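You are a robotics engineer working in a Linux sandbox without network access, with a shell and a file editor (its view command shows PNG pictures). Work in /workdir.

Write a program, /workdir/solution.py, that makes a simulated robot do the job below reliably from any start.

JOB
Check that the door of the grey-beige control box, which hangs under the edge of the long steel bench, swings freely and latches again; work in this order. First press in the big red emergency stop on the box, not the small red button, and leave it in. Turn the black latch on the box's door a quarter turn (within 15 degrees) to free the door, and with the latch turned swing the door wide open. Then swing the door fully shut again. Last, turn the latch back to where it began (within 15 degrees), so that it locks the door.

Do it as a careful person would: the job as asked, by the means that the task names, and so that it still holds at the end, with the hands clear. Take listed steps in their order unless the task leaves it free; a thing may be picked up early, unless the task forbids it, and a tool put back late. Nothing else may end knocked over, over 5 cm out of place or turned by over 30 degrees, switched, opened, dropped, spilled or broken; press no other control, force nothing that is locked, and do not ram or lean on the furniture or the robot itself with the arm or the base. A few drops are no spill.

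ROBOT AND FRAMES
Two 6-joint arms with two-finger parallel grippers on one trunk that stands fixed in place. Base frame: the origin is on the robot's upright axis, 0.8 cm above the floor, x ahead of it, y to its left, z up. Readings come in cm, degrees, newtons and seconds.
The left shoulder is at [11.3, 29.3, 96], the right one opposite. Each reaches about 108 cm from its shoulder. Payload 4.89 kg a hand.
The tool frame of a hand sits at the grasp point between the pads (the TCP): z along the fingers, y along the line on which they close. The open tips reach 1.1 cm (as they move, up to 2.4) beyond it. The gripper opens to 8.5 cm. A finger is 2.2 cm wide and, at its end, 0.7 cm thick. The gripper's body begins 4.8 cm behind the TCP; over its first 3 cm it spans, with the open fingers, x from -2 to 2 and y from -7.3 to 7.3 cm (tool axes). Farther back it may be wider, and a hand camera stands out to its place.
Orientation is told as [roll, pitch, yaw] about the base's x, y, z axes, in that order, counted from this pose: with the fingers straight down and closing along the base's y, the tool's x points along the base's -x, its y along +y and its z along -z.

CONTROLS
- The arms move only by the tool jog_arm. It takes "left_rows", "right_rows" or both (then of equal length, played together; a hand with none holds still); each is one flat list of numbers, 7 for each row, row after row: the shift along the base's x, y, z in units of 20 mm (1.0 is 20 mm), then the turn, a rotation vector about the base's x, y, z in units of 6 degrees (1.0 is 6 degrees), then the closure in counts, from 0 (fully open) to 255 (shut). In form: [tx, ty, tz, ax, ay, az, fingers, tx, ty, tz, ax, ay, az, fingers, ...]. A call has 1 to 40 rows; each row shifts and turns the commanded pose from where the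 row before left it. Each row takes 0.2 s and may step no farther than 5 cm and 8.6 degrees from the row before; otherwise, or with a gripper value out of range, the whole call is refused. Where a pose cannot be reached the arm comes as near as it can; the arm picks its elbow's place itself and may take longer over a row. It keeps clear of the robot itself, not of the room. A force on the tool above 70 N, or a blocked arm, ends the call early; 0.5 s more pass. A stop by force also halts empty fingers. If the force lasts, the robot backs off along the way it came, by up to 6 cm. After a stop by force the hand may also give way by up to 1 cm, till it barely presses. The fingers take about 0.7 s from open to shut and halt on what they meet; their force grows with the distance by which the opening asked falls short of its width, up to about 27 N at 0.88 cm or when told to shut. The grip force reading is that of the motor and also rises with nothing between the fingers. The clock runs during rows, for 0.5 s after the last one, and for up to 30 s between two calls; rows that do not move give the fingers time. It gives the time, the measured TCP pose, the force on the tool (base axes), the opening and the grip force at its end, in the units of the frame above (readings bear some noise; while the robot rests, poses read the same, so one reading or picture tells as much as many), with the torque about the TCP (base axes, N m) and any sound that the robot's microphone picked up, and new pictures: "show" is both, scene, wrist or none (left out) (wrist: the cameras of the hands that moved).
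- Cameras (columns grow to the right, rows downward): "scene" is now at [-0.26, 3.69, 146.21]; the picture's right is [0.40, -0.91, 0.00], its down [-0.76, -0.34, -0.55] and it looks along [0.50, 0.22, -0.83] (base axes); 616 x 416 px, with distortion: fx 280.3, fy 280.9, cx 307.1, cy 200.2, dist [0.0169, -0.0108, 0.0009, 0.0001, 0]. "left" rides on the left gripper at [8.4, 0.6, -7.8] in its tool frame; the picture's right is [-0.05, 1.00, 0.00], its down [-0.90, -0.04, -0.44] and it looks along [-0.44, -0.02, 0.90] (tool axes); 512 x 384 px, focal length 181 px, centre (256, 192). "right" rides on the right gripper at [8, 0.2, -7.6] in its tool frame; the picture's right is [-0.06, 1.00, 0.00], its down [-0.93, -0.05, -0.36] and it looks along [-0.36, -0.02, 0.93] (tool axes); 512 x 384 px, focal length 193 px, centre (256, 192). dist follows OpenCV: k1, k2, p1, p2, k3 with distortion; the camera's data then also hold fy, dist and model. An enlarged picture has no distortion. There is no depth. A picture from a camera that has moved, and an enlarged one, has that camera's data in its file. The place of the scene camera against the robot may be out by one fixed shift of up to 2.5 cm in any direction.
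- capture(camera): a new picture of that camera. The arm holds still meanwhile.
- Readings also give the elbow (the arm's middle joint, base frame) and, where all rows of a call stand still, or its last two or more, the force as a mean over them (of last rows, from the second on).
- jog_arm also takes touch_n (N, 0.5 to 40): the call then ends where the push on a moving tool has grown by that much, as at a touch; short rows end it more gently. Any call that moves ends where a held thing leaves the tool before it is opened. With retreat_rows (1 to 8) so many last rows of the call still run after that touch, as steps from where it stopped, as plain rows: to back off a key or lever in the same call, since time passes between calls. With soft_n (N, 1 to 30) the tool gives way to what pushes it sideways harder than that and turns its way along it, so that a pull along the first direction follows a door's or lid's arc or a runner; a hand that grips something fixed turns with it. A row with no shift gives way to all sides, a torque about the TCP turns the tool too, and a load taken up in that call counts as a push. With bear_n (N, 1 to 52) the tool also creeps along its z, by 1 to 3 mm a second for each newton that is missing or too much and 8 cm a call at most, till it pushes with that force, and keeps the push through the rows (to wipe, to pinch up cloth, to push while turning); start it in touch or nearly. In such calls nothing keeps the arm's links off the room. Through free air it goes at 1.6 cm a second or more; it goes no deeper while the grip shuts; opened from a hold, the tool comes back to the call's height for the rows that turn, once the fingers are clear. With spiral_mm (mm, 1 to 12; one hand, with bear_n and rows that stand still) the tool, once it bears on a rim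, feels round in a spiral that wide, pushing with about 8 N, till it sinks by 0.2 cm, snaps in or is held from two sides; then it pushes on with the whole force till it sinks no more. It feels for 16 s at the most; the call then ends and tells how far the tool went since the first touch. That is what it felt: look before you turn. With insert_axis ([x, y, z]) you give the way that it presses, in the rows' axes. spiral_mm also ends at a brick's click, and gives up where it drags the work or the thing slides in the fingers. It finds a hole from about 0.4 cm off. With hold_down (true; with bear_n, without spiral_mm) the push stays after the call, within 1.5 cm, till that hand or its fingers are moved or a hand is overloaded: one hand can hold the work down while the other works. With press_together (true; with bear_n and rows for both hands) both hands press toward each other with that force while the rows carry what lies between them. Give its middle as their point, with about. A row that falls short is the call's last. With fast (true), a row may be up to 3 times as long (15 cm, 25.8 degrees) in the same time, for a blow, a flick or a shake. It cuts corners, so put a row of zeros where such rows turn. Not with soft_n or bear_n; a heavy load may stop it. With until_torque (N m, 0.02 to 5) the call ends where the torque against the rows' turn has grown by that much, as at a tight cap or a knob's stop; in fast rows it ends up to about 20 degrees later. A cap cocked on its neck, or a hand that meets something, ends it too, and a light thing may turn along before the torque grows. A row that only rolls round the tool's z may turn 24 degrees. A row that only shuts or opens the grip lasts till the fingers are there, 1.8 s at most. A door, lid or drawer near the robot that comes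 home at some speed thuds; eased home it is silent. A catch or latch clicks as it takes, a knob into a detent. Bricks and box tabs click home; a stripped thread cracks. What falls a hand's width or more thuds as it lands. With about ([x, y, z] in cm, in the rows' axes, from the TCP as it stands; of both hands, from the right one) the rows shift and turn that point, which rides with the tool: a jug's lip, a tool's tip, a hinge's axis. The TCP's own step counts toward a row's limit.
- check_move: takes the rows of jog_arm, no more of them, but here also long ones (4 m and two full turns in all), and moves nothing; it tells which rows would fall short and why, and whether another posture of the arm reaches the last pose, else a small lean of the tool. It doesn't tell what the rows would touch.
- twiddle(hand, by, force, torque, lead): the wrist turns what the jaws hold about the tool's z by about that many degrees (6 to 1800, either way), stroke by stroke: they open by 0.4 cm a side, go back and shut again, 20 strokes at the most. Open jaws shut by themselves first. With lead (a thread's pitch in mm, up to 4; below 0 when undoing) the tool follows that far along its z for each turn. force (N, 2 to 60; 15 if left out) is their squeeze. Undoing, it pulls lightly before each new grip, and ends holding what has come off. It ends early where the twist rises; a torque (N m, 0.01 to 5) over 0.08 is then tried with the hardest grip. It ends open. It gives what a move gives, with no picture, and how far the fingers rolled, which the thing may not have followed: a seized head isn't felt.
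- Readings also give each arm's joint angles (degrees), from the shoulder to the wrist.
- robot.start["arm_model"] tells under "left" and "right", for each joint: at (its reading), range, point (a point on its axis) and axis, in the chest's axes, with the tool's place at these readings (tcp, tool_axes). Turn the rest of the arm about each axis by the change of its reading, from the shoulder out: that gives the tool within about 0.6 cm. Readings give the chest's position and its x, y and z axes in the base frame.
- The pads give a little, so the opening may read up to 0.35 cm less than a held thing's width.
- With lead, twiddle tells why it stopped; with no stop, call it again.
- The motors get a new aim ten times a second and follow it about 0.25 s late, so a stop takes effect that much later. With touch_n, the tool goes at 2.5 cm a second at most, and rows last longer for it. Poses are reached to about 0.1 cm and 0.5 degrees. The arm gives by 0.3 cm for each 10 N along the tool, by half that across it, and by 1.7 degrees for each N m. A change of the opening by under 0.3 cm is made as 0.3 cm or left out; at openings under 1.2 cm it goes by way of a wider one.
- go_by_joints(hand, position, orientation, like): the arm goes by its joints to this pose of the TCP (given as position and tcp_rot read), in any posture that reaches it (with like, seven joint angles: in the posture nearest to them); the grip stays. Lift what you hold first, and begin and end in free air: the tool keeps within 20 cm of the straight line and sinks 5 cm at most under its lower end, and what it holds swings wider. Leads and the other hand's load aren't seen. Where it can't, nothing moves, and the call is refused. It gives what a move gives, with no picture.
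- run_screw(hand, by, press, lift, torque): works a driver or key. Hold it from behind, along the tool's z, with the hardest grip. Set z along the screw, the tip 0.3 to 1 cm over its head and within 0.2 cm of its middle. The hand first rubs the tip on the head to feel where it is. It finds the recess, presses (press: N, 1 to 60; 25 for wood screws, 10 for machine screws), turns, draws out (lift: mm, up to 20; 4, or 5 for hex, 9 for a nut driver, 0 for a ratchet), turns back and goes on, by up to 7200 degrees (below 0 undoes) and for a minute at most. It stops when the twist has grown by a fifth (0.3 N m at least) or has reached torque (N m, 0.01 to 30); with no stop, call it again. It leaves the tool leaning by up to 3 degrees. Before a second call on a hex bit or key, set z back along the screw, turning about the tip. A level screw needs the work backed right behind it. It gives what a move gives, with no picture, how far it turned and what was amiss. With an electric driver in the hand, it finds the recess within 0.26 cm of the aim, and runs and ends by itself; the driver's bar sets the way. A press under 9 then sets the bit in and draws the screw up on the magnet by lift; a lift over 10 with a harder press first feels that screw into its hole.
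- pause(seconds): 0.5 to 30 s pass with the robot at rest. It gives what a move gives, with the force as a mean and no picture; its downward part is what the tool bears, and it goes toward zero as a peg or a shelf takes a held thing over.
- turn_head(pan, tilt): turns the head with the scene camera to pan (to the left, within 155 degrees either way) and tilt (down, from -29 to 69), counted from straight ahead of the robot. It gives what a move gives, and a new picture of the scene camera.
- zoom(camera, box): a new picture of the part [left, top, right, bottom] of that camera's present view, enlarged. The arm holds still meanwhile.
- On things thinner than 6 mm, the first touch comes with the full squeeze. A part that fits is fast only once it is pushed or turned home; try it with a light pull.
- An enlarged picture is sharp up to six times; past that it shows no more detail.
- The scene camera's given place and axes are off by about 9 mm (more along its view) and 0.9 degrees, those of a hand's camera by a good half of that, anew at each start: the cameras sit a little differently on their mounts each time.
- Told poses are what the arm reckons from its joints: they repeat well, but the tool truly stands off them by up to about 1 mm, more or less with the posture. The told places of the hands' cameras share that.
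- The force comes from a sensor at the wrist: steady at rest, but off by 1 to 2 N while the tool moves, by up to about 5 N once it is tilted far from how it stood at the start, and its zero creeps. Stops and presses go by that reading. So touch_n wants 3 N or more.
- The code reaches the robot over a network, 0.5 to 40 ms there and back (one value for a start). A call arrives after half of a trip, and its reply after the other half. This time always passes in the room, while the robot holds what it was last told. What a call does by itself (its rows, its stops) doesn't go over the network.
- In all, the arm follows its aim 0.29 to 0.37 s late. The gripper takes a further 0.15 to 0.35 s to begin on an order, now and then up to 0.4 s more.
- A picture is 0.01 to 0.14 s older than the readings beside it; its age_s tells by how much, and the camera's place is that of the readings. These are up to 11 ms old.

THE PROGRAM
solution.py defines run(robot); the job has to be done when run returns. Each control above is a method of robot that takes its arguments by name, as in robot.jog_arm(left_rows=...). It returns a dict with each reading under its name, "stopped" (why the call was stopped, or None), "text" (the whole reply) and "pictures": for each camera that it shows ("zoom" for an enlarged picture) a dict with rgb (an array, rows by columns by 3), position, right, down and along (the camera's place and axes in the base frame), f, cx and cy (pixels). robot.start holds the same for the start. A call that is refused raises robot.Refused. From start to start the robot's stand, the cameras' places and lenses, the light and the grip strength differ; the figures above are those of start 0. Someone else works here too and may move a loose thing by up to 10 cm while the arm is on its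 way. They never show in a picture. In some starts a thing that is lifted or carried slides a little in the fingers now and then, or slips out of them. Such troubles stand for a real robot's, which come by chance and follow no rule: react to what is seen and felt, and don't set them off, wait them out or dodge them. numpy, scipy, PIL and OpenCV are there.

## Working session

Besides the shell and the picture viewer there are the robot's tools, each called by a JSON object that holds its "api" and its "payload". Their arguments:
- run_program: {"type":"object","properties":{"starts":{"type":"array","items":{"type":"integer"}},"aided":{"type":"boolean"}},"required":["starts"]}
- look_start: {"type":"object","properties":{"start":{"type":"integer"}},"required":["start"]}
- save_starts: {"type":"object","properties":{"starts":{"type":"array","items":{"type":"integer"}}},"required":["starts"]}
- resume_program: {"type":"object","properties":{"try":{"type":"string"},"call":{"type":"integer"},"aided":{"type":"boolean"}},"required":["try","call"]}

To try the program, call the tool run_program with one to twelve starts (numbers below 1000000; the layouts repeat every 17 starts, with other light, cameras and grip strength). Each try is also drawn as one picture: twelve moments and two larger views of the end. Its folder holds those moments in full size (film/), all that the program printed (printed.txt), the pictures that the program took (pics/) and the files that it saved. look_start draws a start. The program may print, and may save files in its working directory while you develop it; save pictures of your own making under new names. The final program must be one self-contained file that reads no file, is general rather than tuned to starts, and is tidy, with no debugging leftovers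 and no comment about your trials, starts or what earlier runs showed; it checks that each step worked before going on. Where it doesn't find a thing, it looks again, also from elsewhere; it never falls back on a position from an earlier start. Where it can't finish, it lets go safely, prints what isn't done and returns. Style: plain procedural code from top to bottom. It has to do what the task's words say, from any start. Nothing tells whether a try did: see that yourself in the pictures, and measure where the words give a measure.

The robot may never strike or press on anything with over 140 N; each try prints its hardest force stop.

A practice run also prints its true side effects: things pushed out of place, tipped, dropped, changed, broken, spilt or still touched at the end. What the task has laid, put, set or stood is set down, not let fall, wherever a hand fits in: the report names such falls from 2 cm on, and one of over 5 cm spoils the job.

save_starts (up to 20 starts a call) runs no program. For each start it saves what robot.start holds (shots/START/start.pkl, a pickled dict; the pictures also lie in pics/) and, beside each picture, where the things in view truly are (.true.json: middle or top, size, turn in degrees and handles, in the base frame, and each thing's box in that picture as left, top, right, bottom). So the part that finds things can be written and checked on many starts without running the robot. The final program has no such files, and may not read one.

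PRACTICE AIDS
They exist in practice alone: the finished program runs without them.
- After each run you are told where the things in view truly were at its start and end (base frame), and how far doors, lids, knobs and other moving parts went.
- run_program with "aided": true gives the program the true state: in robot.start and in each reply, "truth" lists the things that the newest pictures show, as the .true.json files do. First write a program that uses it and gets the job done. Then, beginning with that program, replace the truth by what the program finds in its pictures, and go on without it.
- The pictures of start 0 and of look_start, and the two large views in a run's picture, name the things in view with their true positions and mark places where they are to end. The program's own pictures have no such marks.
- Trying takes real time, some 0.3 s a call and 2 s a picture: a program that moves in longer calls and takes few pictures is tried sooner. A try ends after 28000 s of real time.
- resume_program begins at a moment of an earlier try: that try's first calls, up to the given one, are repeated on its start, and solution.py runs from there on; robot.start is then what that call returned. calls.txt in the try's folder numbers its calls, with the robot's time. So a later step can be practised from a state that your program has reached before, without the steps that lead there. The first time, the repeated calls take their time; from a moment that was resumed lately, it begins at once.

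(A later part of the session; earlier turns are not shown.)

View /workdir/v/a.png

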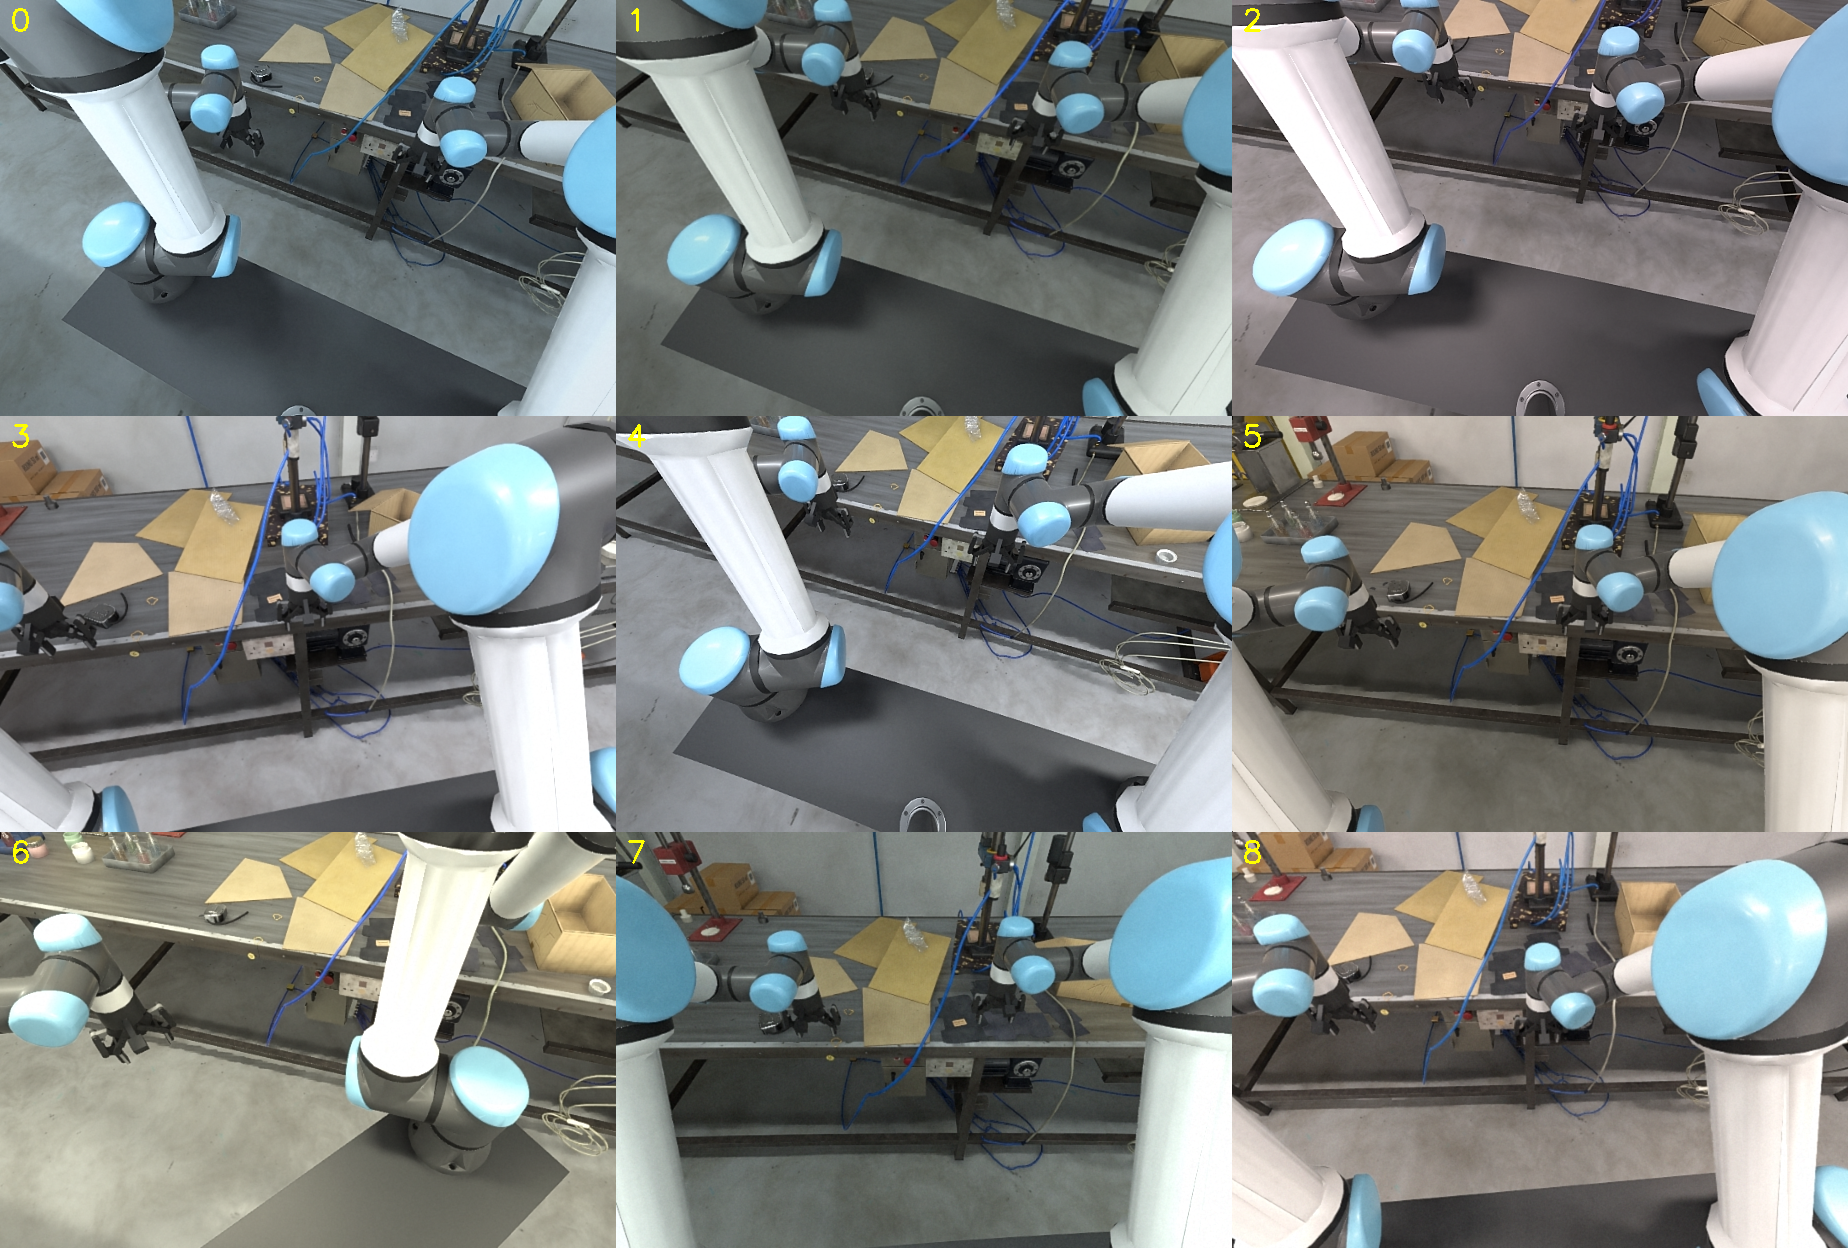

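View /workdir/v/b.png

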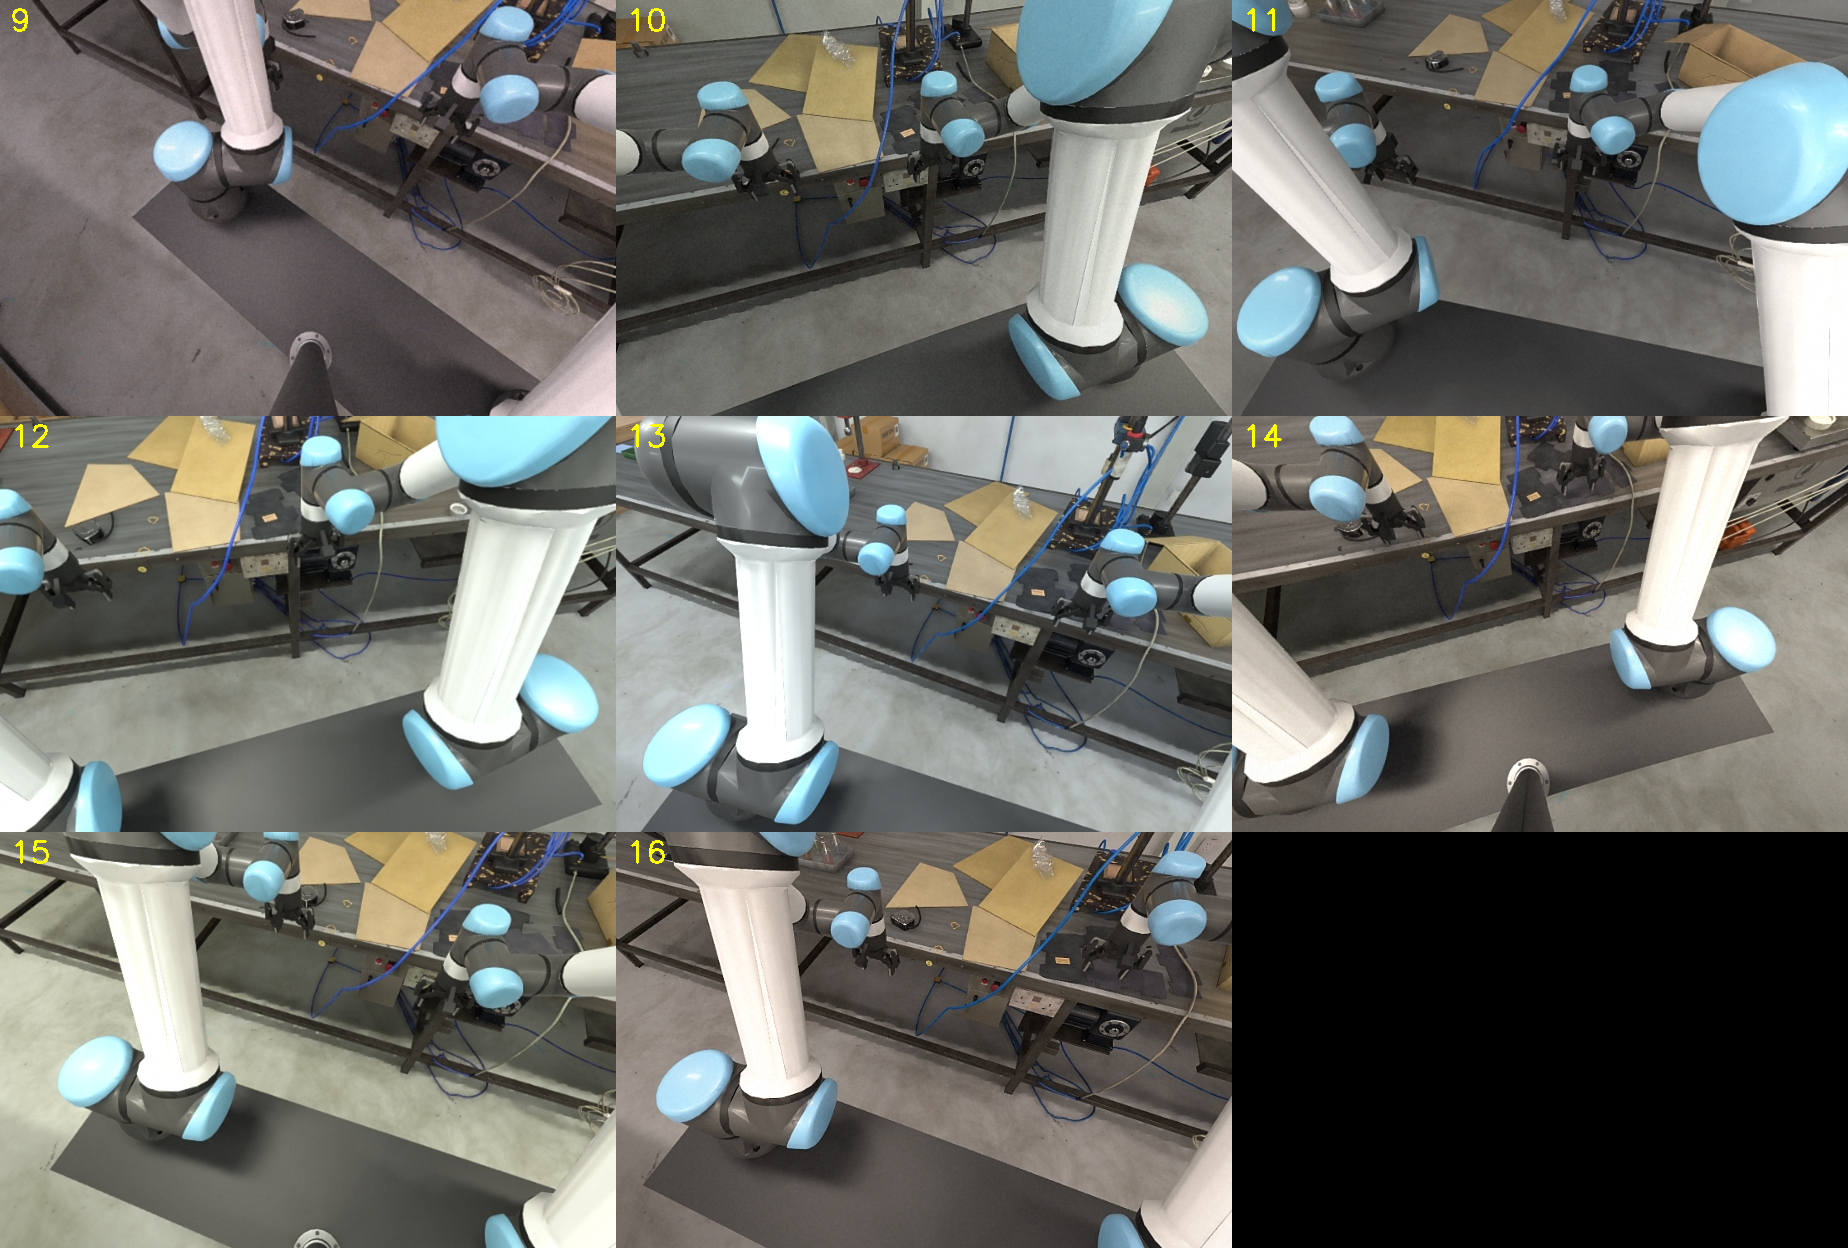

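```bash
cd /workdir; cat > solution.py <<'EOF'
import numpy as np, cv2, pickle
from scipy.spatial.transform import Rotation as Rot
def run(robot):
    s=robot.start
    T={t['name']:t for t in (s['truth']['things'] if isinstance(s['truth'],dict) else s['truth'])}
    b=T['control box door']['box']
    print(s['truth'])
    cx=(b[0]+b[2])/2; cy=(b[1]+b[3])/2
    p=s['pictures']['scene']
    d=np.array(T['control box latch']['centre'])-p['position']
    cx=p['cx']+p['f']*(d@p['right'])/(d@p['along']); cy=p['cy']+p['f']*(d@p['down'])/(d@p['along'])
    r=robot.zoom(camera='scene',box=[int(cx-52),int(cy-35),int(cx+52),int(cy+35)])
    print({k:(v if k!='pictures' else {c:{a:(b.shape if a=='rgb' else b) for a,b in q.items()} for c,q in v.items()}) for k,v in r.items() if k!='truth'})
    r=robot.zoom(camera='scene',box=[int(cx-104),int(cy-70),int(cx+104),int(cy+70)])
    for h in ['left','right']:
        p=s['pictures'][h]
        d=np.array(T['control box latch']['centre'])-p['position']
        cx=p['cx']+p['f']*(d@p['right'])/(d@p['along']); cy=p['cy']+p['f']*(d@p['down'])/(d@p['along'])
        r=robot.zoom(camera=h,box=[int(cx-100),int(cy-75),int(cx+100),int(cy+75)])
    print({k:(v if k!='pictures' else {c:{a:(b.shape if a=='rgb' else b) for a,b in q.items()} for c,q in v.items()}) for k,v in r.items() if k!='truth'})
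    r=robot.check_move(left_rows=[0,-5,-10,0,-15,0,0])
    print(r)
EOF
```

```text
(no output)
```

{"api": "run_program", "payload": {"starts": [0], "aided": true}}

```text
start 0: the program crashed; ended at 0 s after 0 calls; force stops 0; side effects: none; picture: runs/002_start0/film.png
truly, at the start (base frame, cm): line control box emergency stop middle [85.5, 19.2, 62.2], slid to 0.0 (shut 0.0, open 0.9); control box latch middle [87.6, 25.7, 51.5], turned to 0.0 degrees (shut 0.0, open 90.0); control box door middle [89.1, 21.3, 45.2], turned to 0.0 degrees (shut 0.0, open 100.0); carton blank middle [89.1, 1.7, 79.9], turned -167.0 degrees; carton blank middle [89.1, 2.0, 79.8], turned -170.0 degrees; carton blank middle [89.1, 2.3, 79.6], turned -173.0 degrees; carton blank middle [89.1, 2.6, 79.4], turned -176.0 degrees; drive shaft middle [83.4, -22.7, 59.2], turned to 0.0 degrees (shut 0.0, open 360.0); carton blank middle [91.5, -31.8, 79.4], turned -154.0 degrees; tape measure middle [81.7, 56.2, 81.1], turned 147.0 degrees; carton blank middle [101.8, -10.9, 79.4], turned -148.0 degrees; carton blank middle [102.2, -11.3, 79.6], turned -153.0 degrees; cardboard pad middle [91.0, 23.7, 79.4], turned -180.0 degrees; line drive button middle [87.6, 23.7, 62.0], slid to -0.0 (shut 0.0, open 0.4)
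truly, at the end (base frame, cm): line control box emergency stop middle [85.5, 19.2, 62.2], slid to 0.0 (shut 0.0, open 0.9); control box latch middle [87.6, 25.7, 51.5], turned to 0.0 degrees (shut 0.0, open 90.0); control box door middle [89.1, 21.3, 45.2], turned to 0.0 degrees (shut 0.0, open 100.0); carton blank middle [89.1, 1.7, 79.9], turned -167.0 degrees; carton blank middle [89.1, 2.0, 79.8], turned -170.0 degrees; carton blank middle [89.1, 2.3, 79.6], turned -173.0 degrees; carton blank middle [89.1, 2.6, 79.4], turned -176.0 degrees; drive shaft middle [83.4, -22.7, 59.2], turned to 0.0 degrees (shut 0.0, open 360.0); carton blank middle [91.5, -31.8, 79.4], turned -154.0 degrees; tape measure middle [81.7, 56.2, 81.1], turned 147.0 degrees; carton blank middle [101.8, -10.9, 79.4], turned -148.0 degrees; carton blank middle [102.2, -11.3, 79.6], turned -153.0 degrees; cardboard pad middle [91.0, 23.7, 79.4], turned -180.0 degrees; line drive button middle [87.6, 23.7, 62.0], slid to -0.0 (shut 0.0, open 0.4)
truly, parts that move: line control box emergency stop slides from 0 (shut) to 9 (open) mm: 0 at the start, 0 to 0 on the way, 0 at the end; control box latch turns from 0 (shut) to 90 (open) degrees: 0 at the start, 0 to 0 on the way, 0 at the end; control box door turns from 0 (shut) to 100 (open) degrees: 0 at the start, 0 to 0 on the way, 0 at the end; drive shaft turns from 0 (shut) to 360 (open) degrees: 0 at the start, 0 to 0 on the way, 0 at the end; line drive button slides from 0 (shut) to 4 (open) mm: -0 at the start, -0 to -0 on the way, -0 at the end
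Traceback (most recent call last):
  File "solution.py", line 6, in run
    b=T['control box door']['box']
      ~~~~~~~~~~~~~~~~~~~~~^^^^^^^
KeyError: 'box'
```

```bash
cd /workdir; sed -i "/\['box'\]/d; /(b\[0\]+b\[2\])/d" solution.py
```

```text
(no output)
```

{"api": "run_program", "payload": {"starts": [0], "aided": true}}

```text
start 0: the program ran to its end; ended at 0 s after 5 calls; force stops 0; side effects: none; picture: runs/003_start0/film.png
truly, at the start (base frame, cm): line control box emergency stop middle [85.5, 19.2, 62.2], slid to 0.0 (shut 0.0, open 0.9); control box latch middle [87.6, 25.7, 51.5], turned to 0.0 degrees (shut 0.0, open 90.0); control box door middle [89.1, 21.3, 45.2], turned to 0.0 degrees (shut 0.0, open 100.0); carton blank middle [89.1, 1.7, 79.9], turned -167.0 degrees; carton blank middle [89.1, 2.0, 79.8], turned -170.0 degrees; carton blank middle [89.1, 2.3, 79.6], turned -173.0 degrees; carton blank middle [89.1, 2.6, 79.4], turned -176.0 degrees; drive shaft middle [83.4, -22.7, 59.2], turned to 0.0 degrees (shut 0.0, open 360.0); carton blank middle [91.5, -31.8, 79.4], turned -154.0 degrees; tape measure middle [81.7, 56.2, 81.1], turned 147.0 degrees; carton blank middle [101.8, -10.9, 79.4], turned -148.0 degrees; carton blank middle [102.2, -11.3, 79.6], turned -153.0 degrees; cardboard pad middle [91.0, 23.7, 79.4], turned -180.0 degrees; line drive button middle [87.6, 23.7, 62.0], slid to -0.0 (shut 0.0, open 0.4)
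truly, at the end (base frame, cm): line control box emergency stop middle [85.5, 19.2, 62.2], slid to 0.0 (shut 0.0, open 0.9); control box latch middle [87.6, 25.7, 51.5], turned to 0.0 degrees (shut 0.0, open 90.0); control box door middle [89.1, 21.3, 45.2], turned to 0.0 degrees (shut 0.0, open 100.0); carton blank middle [89.1, 1.7, 79.9], turned -167.0 degrees; carton blank middle [89.1, 2.0, 79.8], turned -170.0 degrees; carton blank middle [89.1, 2.3, 79.6], turned -173.0 degrees; carton blank middle [89.1, 2.6, 79.4], turned -176.0 degrees; drive shaft middle [83.4, -22.7, 59.2], turned to 0.0 degrees (shut 0.0, open 360.0); carton blank middle [91.5, -31.8, 79.4], turned -154.0 degrees; tape measure middle [81.7, 56.2, 81.1], turned 147.0 degrees; carton blank middle [101.8, -10.9, 79.4], turned -148.0 degrees; carton blank middle [102.2, -11.3, 79.6], turned -153.0 degrees; cardboard pad middle [91.0, 23.7, 79.4], turned -180.0 degrees; line drive button middle [87.6, 23.7, 62.0], slid to -0.0 (shut 0.0, open 0.4)
truly, parts that move: line control box emergency stop slides from 0 (shut) to 9 (open) mm: 0 at the start, 0 to 0 on the way, 0 at the end; control box latch turns from 0 (shut) to 90 (open) degrees: 0 at the start, 0 to 0 on the way, 0 at the end; control box door turns from 0 (shut) to 100 (open) degrees: 0 at the start, 0 to 0 on the way, 0 at the end; drive shaft turns from 0 (shut) to 360 (open) degrees: 0 at the start, 0 to 0 on the way, 0 at the end; line drive button slides from 0 (shut) to 4 (open) mm: -0 at the start, -0 to -0 on the way, -0 at the end
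w 1: the arm would meet the robot's body; short by 14.1 cm and 57.0 degrees; another posture of the arm reaches the last pose)", 'left hand would fall short': "row 1 (row 1: the arm would meet the robot's body; short by 14.1 cm and 57.0 degrees; another posture of the arm reaches the last pose)", 'truth': [{'name': 'line control box emergency stop', 'centre': [85.5, 19.2, 62.2], 'handles': [[85.1, 19.2, 62.2]], 'moves': 'slides', 'axis': [1.0, 0.0, 0.0], 'now': 0.0, 'shut_open': [0.0, 0.9]}, {'name': 'control box latch', 'centre': [87.6, 25.7, 51.5], 'handles': [[86.5, 25.5, 51.5]], 'moves': 'turns', 'axis': [-1.0, 0.0, 0.0], 'pivot': [88.5, 25.5, 51.5], 'now': 0.0, 'shut_open': [0.0, 90.0]}, {'name': 'control box door', 'centre': [89.1, 21.3, 45.2], 'handles': [[87.1, 28.9, 43.0]], 'moves': 'turns', 'axis': [0.0, 0.0, 1.0], 'pivot': [88.5, 12.8, 39.2], 'now': 0.0, 'shut_open': [0.0, 100.0]}, {'name': 'carton blank', 'centre': [89.1, 1.7, 79.9], 'size': [22.0, 14.4, 0.1], 'yaw': -167.0, 'tilt': 2, 'foot_top_z': [79.5, 80.3]}, {'name': 'carton blank', 'centre': [89.1, 2.0, 79.8], 'size': [22.0, 14.4, 0.1], 'yaw': -170.0, 'tilt': 2, 'foot_top_z': [79.4, 80.2]}, {'name': 'carton blank', 'centre': [89.1, 2.3, 79.6], 'size': [22.0, 14.4, 0.1], 'yaw': -173.0, 'tilt': 1, 'foot_top_z': [79.3, 79.8]}, {'name': 'carton blank', 'centre': [89.1, 2.6, 79.4], 'size': [22.0, 14.4, 0.1], 'yaw': -176.0, 'tilt': 0, 'foot_top_z': [79.2, 79.5]}, {'name': 'drive shaft', 'centre': [83.4, -22.7, 59.2], 'moves': 'turns', 'axis': [-1.0, 0.0, 0.0], 'pivot': [84.1, -22.7, 59.2], 'now': 0.0, 'shut_open': [0.0, 360.0]}, {'name': 'carton blank', 'centre': [91.5, -31.8, 79.4], 'size': [22.0, 9.4, 0.1], 'yaw': -154.0, 'tilt': 0, 'foot_top_z': [79.4, 79.5]}, {'name': 'tape measure', 'centre': [81.7, 56.2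, 81.1], 'size': [9.4, 13.6, 3.5], 'yaw': 147.0, 'tilt': 1, 'foot_top_z': [79.2, 83.0]}, {'name': 'carton blank', 'centre': [101.8, -10.9, 79.4], 'size': [22.0, 14.4, 0.1], 'yaw': -148.0, 'tilt': 0, 'foot_top_z': [79.2, 79.5]}, {'name': 'carton blank', 'centre': [102.2, -11.3, 79.6], 'size': [22.0, 14.4, 0.1], 'yaw': -153.0, 'tilt': 1, 'foot_top_z': [79.4, 79.8]}, {'name': 'cardboard pad', 'centre': [91.0, 23.7, 79.4], 'size': [28.9, 24.8, 0.3], 'yaw': -180.0, 'tilt': 0, 'foot_top_z': [79.2, 79.6]}, {'name': 'line drive button', 'centre': [87.6, 23.7, 62.0], 'handles': [[87.1, 23.7, 62.0]], 'moves': 'slides', 'axis': [1.0, 0.0, 0.0], 'now': -0.0, 'shut_open': [0.0, 0.4]}], 'pictures': {}}
```

```bash
cd /workdir; ls runs/003_start0 runs/003_start0/pics; tail -n +2 runs/003_start0/printed.txt | cut -c1-900; cat runs/003_start0/calls.txt; python3 -c "
import cv2,glob,numpy as np
f=sorted(glob.glob('runs/003_start0/pics/*zoom*.png'))
ims=[cv2.imread(x) for x in f]; print([i.shape for i in ims])
ims=[cv2.resize(i,(800,int(800*i.shape[0]/i.shape[1]))) for i in ims]
cv2.imwrite('v/a.png',np.vstack([np.hstack(ims[:2]),np.hstack(ims[2:])]))
"
```

```text
runs/003_start0:
calls.txt
film
film.png
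pics
printed.txt
solution.py

runs/003_start0/pics:
000_left.json
000_left.png
000_right.json
000_right.png
000_scene.json
000_scene.png
001_zoom.json
001_zoom.png
002_zoom.json
002_zoom.png
003_zoom.json
003_zoom.png
004_zoom.json
004_zoom.png
{'stopped': None, 'text': '5.93 times; it has an f, cx and cy of its own', '5.93 times; it has an f, cx and cy of its own': '', 'pictures': {'zoom': {'position': array([ -0.26,   3.69, 146.21]), 'right': array([ 0.4044, -0.9146,  0.    ]), 'down': array([-0.7636, -0.3376, -0.5504]), 'along': array([ 0.5034,  0.2226, -0.8349]), 'f': 1663.2, 'cx': 113.0, 'cy': 499.6, 'age_s': 0.105, 'rgb': (417, 616, 3)}}}
{'stopped': None, 'text': '2.56 times; it has an f, cx and cy of its own', '2.56 times; it has an f, cx and cy of its own': '', 'pictures': {'zoom': {'position': array([52.46, -5.51, 87.75]), 'right': array([ 0.0552,  0.9984, -0.0012]), 'down': array([ 0.9306, -0.0509,  0.3625]), 'along': array([ 0.362 , -0.0212, -0.932 ]), 'f': 493.6, 'cx': -99.8, 'cy': 0.0, 'age_s': 0.1, 'rgb': (384, 512, 3)}}}
{'stopped': None, 'text': "left hand would fall short: row 1 (row 1: the arm would meet the robot's body; short by 14.1 cm and 57.0 degrees; another posture of the arm reaches the last pose)", 'left hand would fall short': "row 1 (row 1: the arm would meet the robot's body; short by 14.1 cm and 57.0 degrees; another posture of the arm reaches the last pose)", 'truth': [{'name': 'line control box emergency stop', 'centre': [85.5, 19.2, 62.2], 'handles': [[85.1, 19.2, 62.2]], 'moves': 'slides', 'axis': [1.0, 0.0, 0.0], 'now': 0.0, 'shut_open': [0.0, 0.9]}, {'name': 'control box latch', 'centre': [87.6, 25.7, 51.5], 'handles': [[86.5, 25.5, 51.5]], 'moves': 'turns', 'axis': [-1.0, 0.0, 0.0], 'pivot': [88.5, 25.5, 51.5], 'now': 0.0, 'shut_open':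 [0.0, 90.0]}, {'name': 'control box door', 'centre': [89.1, 21.3, 45.2], 'handles': [[87.1, 28.9, 43.0]], 'moves': 'turns', 'axis': [0.0, 0.0, 1.0],
1 0.0 s zoom
2 0.1 s zoom
3 0.1 s zoom
4 0.1 s zoom
5 0.2 s check_move
[(417, 616, 3), (417, 616, 3), (384, 512, 3), (384, 512, 3)]
```

View /workdir/v/a.png

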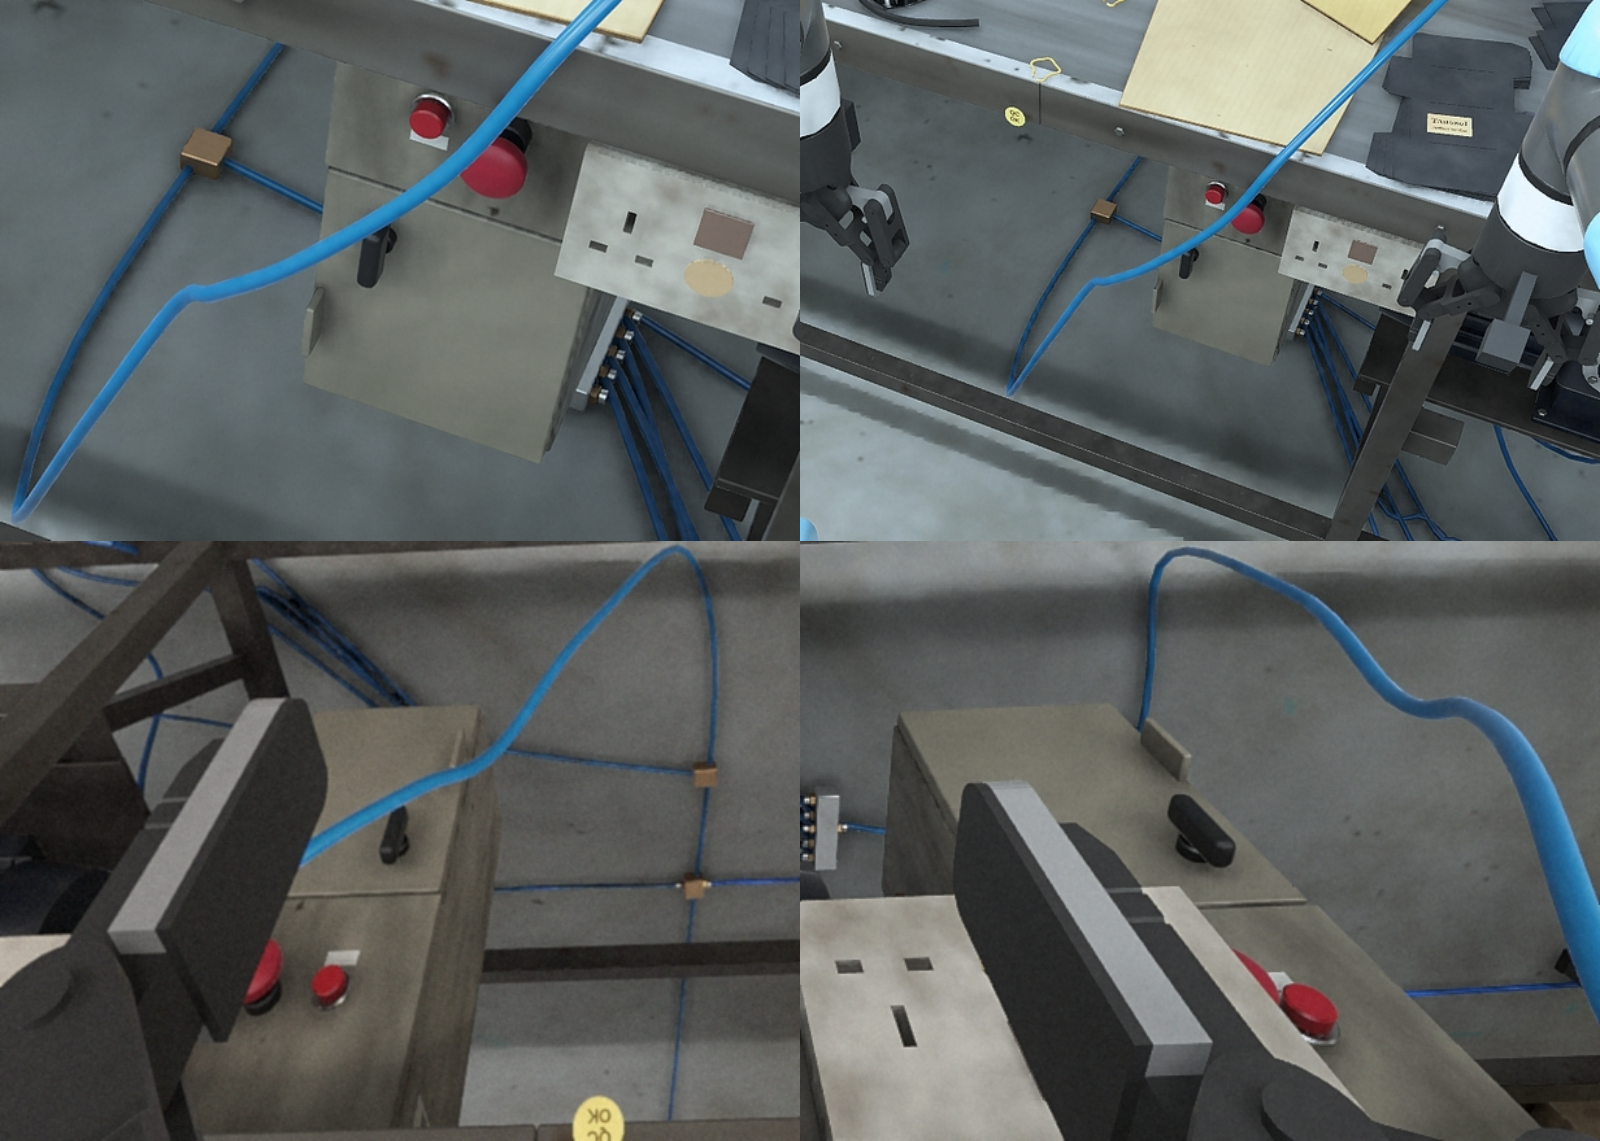

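```bash
cd /workdir; cat > kin.py <<'EOF'
import numpy as np
from scipy.spatial.transform import Rotation as Rot
from scipy.optimize import least_squares
R0=np.diag([-1.,1,-1])
def rot_of(rpy): return Rot.from_euler('xyz',rpy,degrees=True).as_matrix()@R0
def rpy_of(R): return Rot.from_matrix(R@R0).as_euler('xyz',degrees=True)
def rv(axis,deg): return Rot.from_rotvec(np.radians(deg)*np.asarray(axis,float)).as_matrix()
def fk(m,q,chest=np.array([0,0,96.])):
    R=np.eye(3); t=np.zeros(3); pts=[]; axes=[]
    for i in range(7):
        a=np.array(m['axis'][i]); p=np.array(m['point'][i])
        pts.append(R@p+t+chest); axes.append(R@a)
        Ri=rv(a,q[i]-m['at'][i])
        t=t+R@(p-Ri@p); R=R@Ri
    return R@np.array(m['tcp'])+t+chest, R@np.array(m['tool_axes']).T, np.array(pts), np.array(axes)
def ik(m,p,R,q0):
    q=np.array(q0,float)
    for it in range(60):
        pp,RR,pts,ax=fk(m,q)
        e=np.r_[p-pp,30*Rot.from_matrix(R@RR.T).as_rotvec()]
        if np.linalg.norm(e)<0.01: break
        J=np.vstack([np.cross(ax,pp-pts).T,30*ax.T])
        d=np.degrees(np.linalg.solve(J.T@J+1.0*np.eye(7),J.T@e))
        q+=d*min(1,20/np.abs(d).max())
    return q,np.linalg.norm(e)
def aim(yaw,pitch,roll):
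    """tool z along yaw, pitched down by pitch; roll 0: camera above; roll about tool z"""
    B=np.array([[0,0,1.],[0,-1,0],[1,0,0]])
    return rv([0,0,1],yaw)@rv([0,1,0],pitch)@B@rv([0,0,1],roll)
EOF
python3 -c "
from kin import *
import pickle
np.set_printoptions(precision=1,suppress=True,linewidth=200)
d=pickle.load(open('shots/0/start.pkl','rb')); d1=pickle.load(open('shots/6/start.pkl','rb'))
for h in ['left','right']:
    m=d['arm_model'][h]
    print(fk(m,d1[h+'_joint angles'])[:2],d1[h+'_position'])
m=d['arm_model']['left']
for p in [(55,25,55),(65,25,55),(86,25,51)]:
  for q0 in ([0,60,0,110,80,-90,0],[0,60,0,110,260,90,170]):
    q,e=ik(m,np.array(p),aim(0,0,0),q0); print(p,q,e,fk(m,q)[2][3:].ravel())
print(rpy_of(aim(0,10,0)))
"
```

```text
(array([56.1, -1.5, 85.9]), array([[-1.,  0., -0.],
       [ 0.,  1., -0.],
       [ 0., -0., -1.]])) [56.1, -1.46, 85.94]
(array([ 43.4, -67.1,  85.5]), array([[-1.,  0., -0.],
       [ 0.,  1., -0.],
       [ 0., -0., -1.]])) [43.43, -67.08, 85.5]
(55, 25, 55) [  7.9  83.1   0.  119.8 113.  -97.9  -0. ] 8.006617859901405e-05 [ 47.7  35.5 101.1  32.5  37.6  65.   30.8  25.   65.   40.8  25.   55. ]
(55, 25, 55) [  7.9 109.4   0.   90.3 289.7  98.  180. ] 2.6447758388561185e-05 [45.6 35.8 81.9 32.6 37.6 45.  30.8 25.  45.  40.8 25.  55. ]
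(65, 25, 55) [  5.8  79.4   0.  108.6  98.  -95.8  -0. ] 0.00010896272824610133 [ 47.5  37.1 103.8  42.1  37.6  65.   40.8  25.   65.   50.8  25.   55. ]
(65, 25, 55) [  5.8 106.5   0.   80.  276.5  95.8 180. ] 0.0016809955430150741 [46.5 37.2 83.9 42.1 37.6 45.  40.8 25.  45.  50.8 25.  55. ]
(86, 25, 51) [  3.6  88.    0.   70.6  68.6 -93.6  -0. ] 3.100508404286885e-05 [48.3 38.6 97.5 62.6 37.7 61.  61.8 25.  61.  71.8 25.  51. ]
(86, 25, 51) [  3.7 120.    0.   29.4 239.4  93.7 180. ] 0.002132055204073253 [42.7 39.  74.7 62.6 37.7 41.  61.8 25.  41.  71.8 25.  51. ]
[  0.  80. 180.]
```

```bash
cd /workdir; cat > dev.py <<'EOF'
def pose(r,h): return np.array(r[h+'_position']), rot_of(r[h+'_tcp_rot'])
def rows_to(p0,Ra,p1,Rb,g,step=3.0,turn=7.0):
    w=np.degrees(Rot.from_matrix(Rb@Ra.T).as_rotvec()); d=np.asarray(p1)-p0
    n=max(1,int(np.ceil(max(np.linalg.norm(d)/step,np.linalg.norm(w)/turn))))
    return [float(x) for x in [*(d/n/2),*(w/n/6),g]]*n
def move(robot,r,h,p,R,g,step=3.0,turn=7.0,**k):
    p0,Ra=pose(r,h)
    r=robot.jog_arm(**{h+'_rows':rows_to(p0,Ra,p,R,g,step,turn)},**k)
    show(r,h); return r
def show(r,h):
    print(r.get('clock'),r[h+'_position'],r[h+'_tcp_rot'],'F',r[h+'_ft_force'],'T',r[h+'_ft_torque'],'op',r[h+'_opening'],r[h+'_finger_force'],'q',r[h+'_joint angles'],r['stopped'],[ (k,v) for k,v in r.items() if 'sound' in k or 'heard' in k])
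def truth(r): return {t['name']:t for t in r['truth']}
EOF
cat > main.py <<'EOF'
def run(robot):
    s=robot.start; h='left'
    r=robot.go_by_joints(hand=h,position=[52,35,66],orientation=list(rpy_of(aim(0,0,0))),like=[0,70,0,120,100,-90,0])
    print(r['text'])
    r=move(robot,r,h,[55,22,60],aim(0,-10,0),0,show='both')
    print(r['text'])
    robot.zoom(camera=h,box=[128,60,384,252])
    r=move(robot,r,h,[58,5,56],aim(15,-10,0),0,show='both')
    robot.zoom(camera=h,box=[128,60,384,252])
    r=move(robot,r,h,[58,42,56],aim(-30,-10,0),0,show='both')
    robot.zoom(camera=h,box=[128,60,384,252])
    r=move(robot,r,h,[66,55,56],aim(-60,-10,0),0,show='both')
    robot.zoom(camera=h,box=[128,60,384,252])
EOF
cat kin.py dev.py main.py > solution.py
```

```text
(no output)
```

{"api": "run_program", "payload": {"starts": [0], "aided": true}}

```text
start 0: the program ran to its end; ended at 13 s after 9 calls; force stops 0; side effects: none; picture: runs/004_start0/film.png
truly, at the start (base frame, cm): line control box emergency stop middle [85.5, 19.2, 62.2], slid to 0.0 (shut 0.0, open 0.9); control box latch middle [87.6, 25.7, 51.5], turned to 0.0 degrees (shut 0.0, open 90.0); control box door middle [89.1, 21.3, 45.2], turned to 0.0 degrees (shut 0.0, open 100.0); carton blank middle [89.1, 1.7, 79.9], turned -167.0 degrees; carton blank middle [89.1, 2.0, 79.8], turned -170.0 degrees; carton blank middle [89.1, 2.3, 79.6], turned -173.0 degrees; carton blank middle [89.1, 2.6, 79.4], turned -176.0 degrees; drive shaft middle [83.4, -22.7, 59.2], turned to 0.0 degrees (shut 0.0, open 360.0); carton blank middle [91.5, -31.8, 79.4], turned -154.0 degrees; tape measure middle [81.7, 56.2, 81.1], turned 147.0 degrees; carton blank middle [101.8, -10.9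, 79.4], turned -148.0 degrees; carton blank middle [102.2, -11.3, 79.6], turned -153.0 degrees; cardboard pad middle [91.0, 23.7, 79.4], turned -180.0 degrees; line drive button middle [87.6, 23.7, 62.0], slid to -0.0 (shut 0.0, open 0.4)
truly, at the end (base frame, cm): line control box emergency stop middle [85.5, 19.2, 62.2], slid to 0.0 (shut 0.0, open 0.9); control box latch middle [87.6, 25.7, 51.5], turned to 0.0 degrees (shut 0.0, open 90.0); control box door middle [89.1, 21.3, 45.2], turned to 0.0 degrees (shut 0.0, open 100.0); carton blank middle [89.1, 1.7, 79.9], turned -167.0 degrees; carton blank middle [89.1, 2.0, 79.8], turned -170.0 degrees; carton blank middle [89.1, 2.3, 79.6], turned -173.0 degrees; carton blank middle [89.1, 2.6, 79.4], turned -176.0 degrees; tape measure middle [81.7, 56.2, 81.1], turned 147.0 degrees; drive shaft middle [83.4, -22.7, 59.2], turned to 0.0 degrees (shut 0.0, open 360.0); line drive button middle [87.6, 23.7, 62.0], slid to -0.0 (shut 0.0, open 0.4); carton blank middle [91.5, -31.8, 79.4], turned -154.0 degrees; line control box isolator switch middle [96.5, 30.8, 69.2], turned to 90.0 degrees (shut 0.0, open 90.0); carton blank middle [101.8, -10.9, 79.4], turned -148.0 degrees; carton blank middle [102.2, -11.3, 79.6], turned -153.0 degrees; cardboard pad middle [91.0, 23.7, 79.4], turned -180.0 degrees
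truly, parts that move: line control box emergency stop slides from 0 (shut) to 9 (open) mm: 0 at the start, 0 to 0 on the way, 0 at the end; control box latch turns from 0 (shut) to 90 (open) degrees: 0 at the start, 0 to 0 on the way, 0 at the end; control box door turns from 0 (shut) to 100 (open) degrees: 0 at the start, 0 to 0 on the way, 0 at the end; drive shaft turns from 0 (shut) to 360 (open) degrees: 0 at the start, 0 to 0 on the way, 0 at the end; line drive button slides from 0 (shut) to 4 (open) mm: -0 at the start, -0 to -0 on the way, -0 at the end; line control box isolator switch turns from 0 (shut) to 90 (open) degrees: 90 at the start, 90 to 90 on the way, 90 at the end
clock: 4.0
left_position: [52.02, 35.0, 66.0]
left_tcp_rot: [105.6, 89.8, -74.6]
left_ft_force: [0.6, -1.5, -1.9]
left_ft_torque: [0.12, -0.26, 0.24]
left_opening: 8.52
left_finger_force: 0.0
left_joint angles: [-18.2, 73.1, 0.0, 141.2, 124.4, -71.6, 0.2]
left_elbow: [44.89, 54.01, 108.3]
right_position: [60.55, -5.64, 80.21]
right_tcp_rot: [0.0, 0.0, 0.1]
right_ft_force: [-0.2, 0.1, 0.0]
right_ft_torque: [-0.01, -0.03, -0.01]
right_opening: 8.52
right_finger_force: 0.1
right_joint angles: [21.9, 35.8, 0.0, 95.8, 131.7, 90.0, 21.8]
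right_elbow: [28.82, -32.08, 130.51]
chest position: [0.01, -0.0, 95.99]
chest axes: [[1.0, 0.0, 0.0], [0.0, 1.0, 0.0], [0.0, 0.0, 1.0]]
head pan, tilt: [23.9, 56.6]
5.7 [55.02, 22.0, 60.02] [-178.2, 79.9, 1.8] F [0.4, -0.9, -2.0] T [0.09, -0.27, 0.12] op 8.52 0.0 q [13.9, 81.9, 0.0, 120.0, 122.3, -103.7, -2.8] None []
clock: 5.7
left_position: [55.02, 22.0, 60.02]
left_tcp_rot: [-178.2, 79.9, 1.8]
left_ft_force: [0.4, -0.9, -2.0]
left_ft_torque: [0.09, -0.27, 0.12]
left_opening: 8.52
left_finger_force: 0.0
left_joint angles: [13.9, 81.9, 0.0, 120.0, 122.3, -103.7, -2.8]
left_elbow: [46.71, 31.2, 102.0]
right_position: [60.54, -5.62, 80.2]
right_tcp_rot: [0.0, 0.0, 0.1]
right_ft_force: [-0.4, 0.1, 0.3]
right_ft_torque: [-0.01, -0.05, 0.0]
right_opening: 8.52
right_finger_force: 0.0
right_joint angles: [21.9, 35.8, 0.0, 95.8, 131.7, 90.0, 21.9]
right_elbow: [28.82, -32.08, 130.51]
left joints allow a turn about the tool's z of: [170.0, -170.0]
chest position: [0.01, -0.01, 95.99]
chest axes: [[1.0, -0.0001, 0.0], [0.0001, 1.0, 0.0], [0.0, 0.0, 1.0]]
head pan, tilt: [23.9, 56.6]
7.6 [57.97, 5.01, 56.01] [177.8, 80.1, 13.1] F [1.0, 0.3, -2.3] T [0.21, -0.31, -0.01] op 8.52 0.0 q [41.3, 84.2, 0.0, 88.4, 100.2, -145.3, -14.2] None []
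10.9 [57.94, 42.08, 55.98] [179.8, 80.0, -30.2] F [1.1, -2.4, -0.5] T [0.0, -0.05, 0.22] op 8.52 0.0 q [-44.5, 90.9, 0.0, 115.2, 149.5, -18.3, 32.1] None []
12.8 [66.06, 54.99, 55.94] [-178.9, 80.1, -59.0] F [0.2, -4.6, 0.0] T [-0.06, 0.05, 0.31] op 8.52 0.1 q [-48.1, 112.0, 0.0, 48.7, 221.6, -20.7, 152.3] None []
```

```bash
cd /workdir; ls runs/004_start0/pics; cat > mont.py <<'EOF'
import cv2,sys,numpy as np,os
def mont(fs,cols,w,out):
    ims=[]
    for f in fs:
        i=cv2.imread(f); i=cv2.resize(i,(w,int(w*i.shape[0]/i.shape[1])),interpolation=cv2.INTER_CUBIC if w>i.shape[1] else cv2.INTER_AREA)
        cv2.putText(i,'/'.join(f.split('/')[-3::2]),(5,15),0,0.5,(0,255,255),1); ims.append(i)
    H=max(i.shape[0] for i in ims)
    ims=[np.vstack([i,np.zeros((H-i.shape[0],w,3),np.uint8)]) for i in ims]
    while len(ims)%cols: ims.append(ims[0]*0)
    cv2.imwrite(out,np.vstack([np.hstack(ims[k:k+cols]) for k in range(0,len(ims),cols)]))
if __name__=='__main__': mont(sys.argv[4:],int(sys.argv[2]),int(sys.argv[3]),sys.argv[1])
EOF
python3 mont.py v/a.png 2 900 $(ls runs/004_start0/pics/*left.png | tail -4); python3 mont.py v/b.png 2 768 runs/004_start0/pics/*zoom.png
```

```text
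000_left.json
000_left.png
000_right.json
000_right.png
000_scene.json
000_scene.png
002_left.json
002_left.png
002_scene.json
002_scene.png
003_zoom.json
003_zoom.png
004_left.json
004_left.png
004_scene.json
004_scene.png
005_zoom.json
005_zoom.png
006_left.json
006_left.png
006_scene.json
006_scene.png
007_zoom.json
007_zoom.png
008_left.json
008_left.png
008_scene.json
008_scene.png
009_zoom.json
009_zoom.png
```

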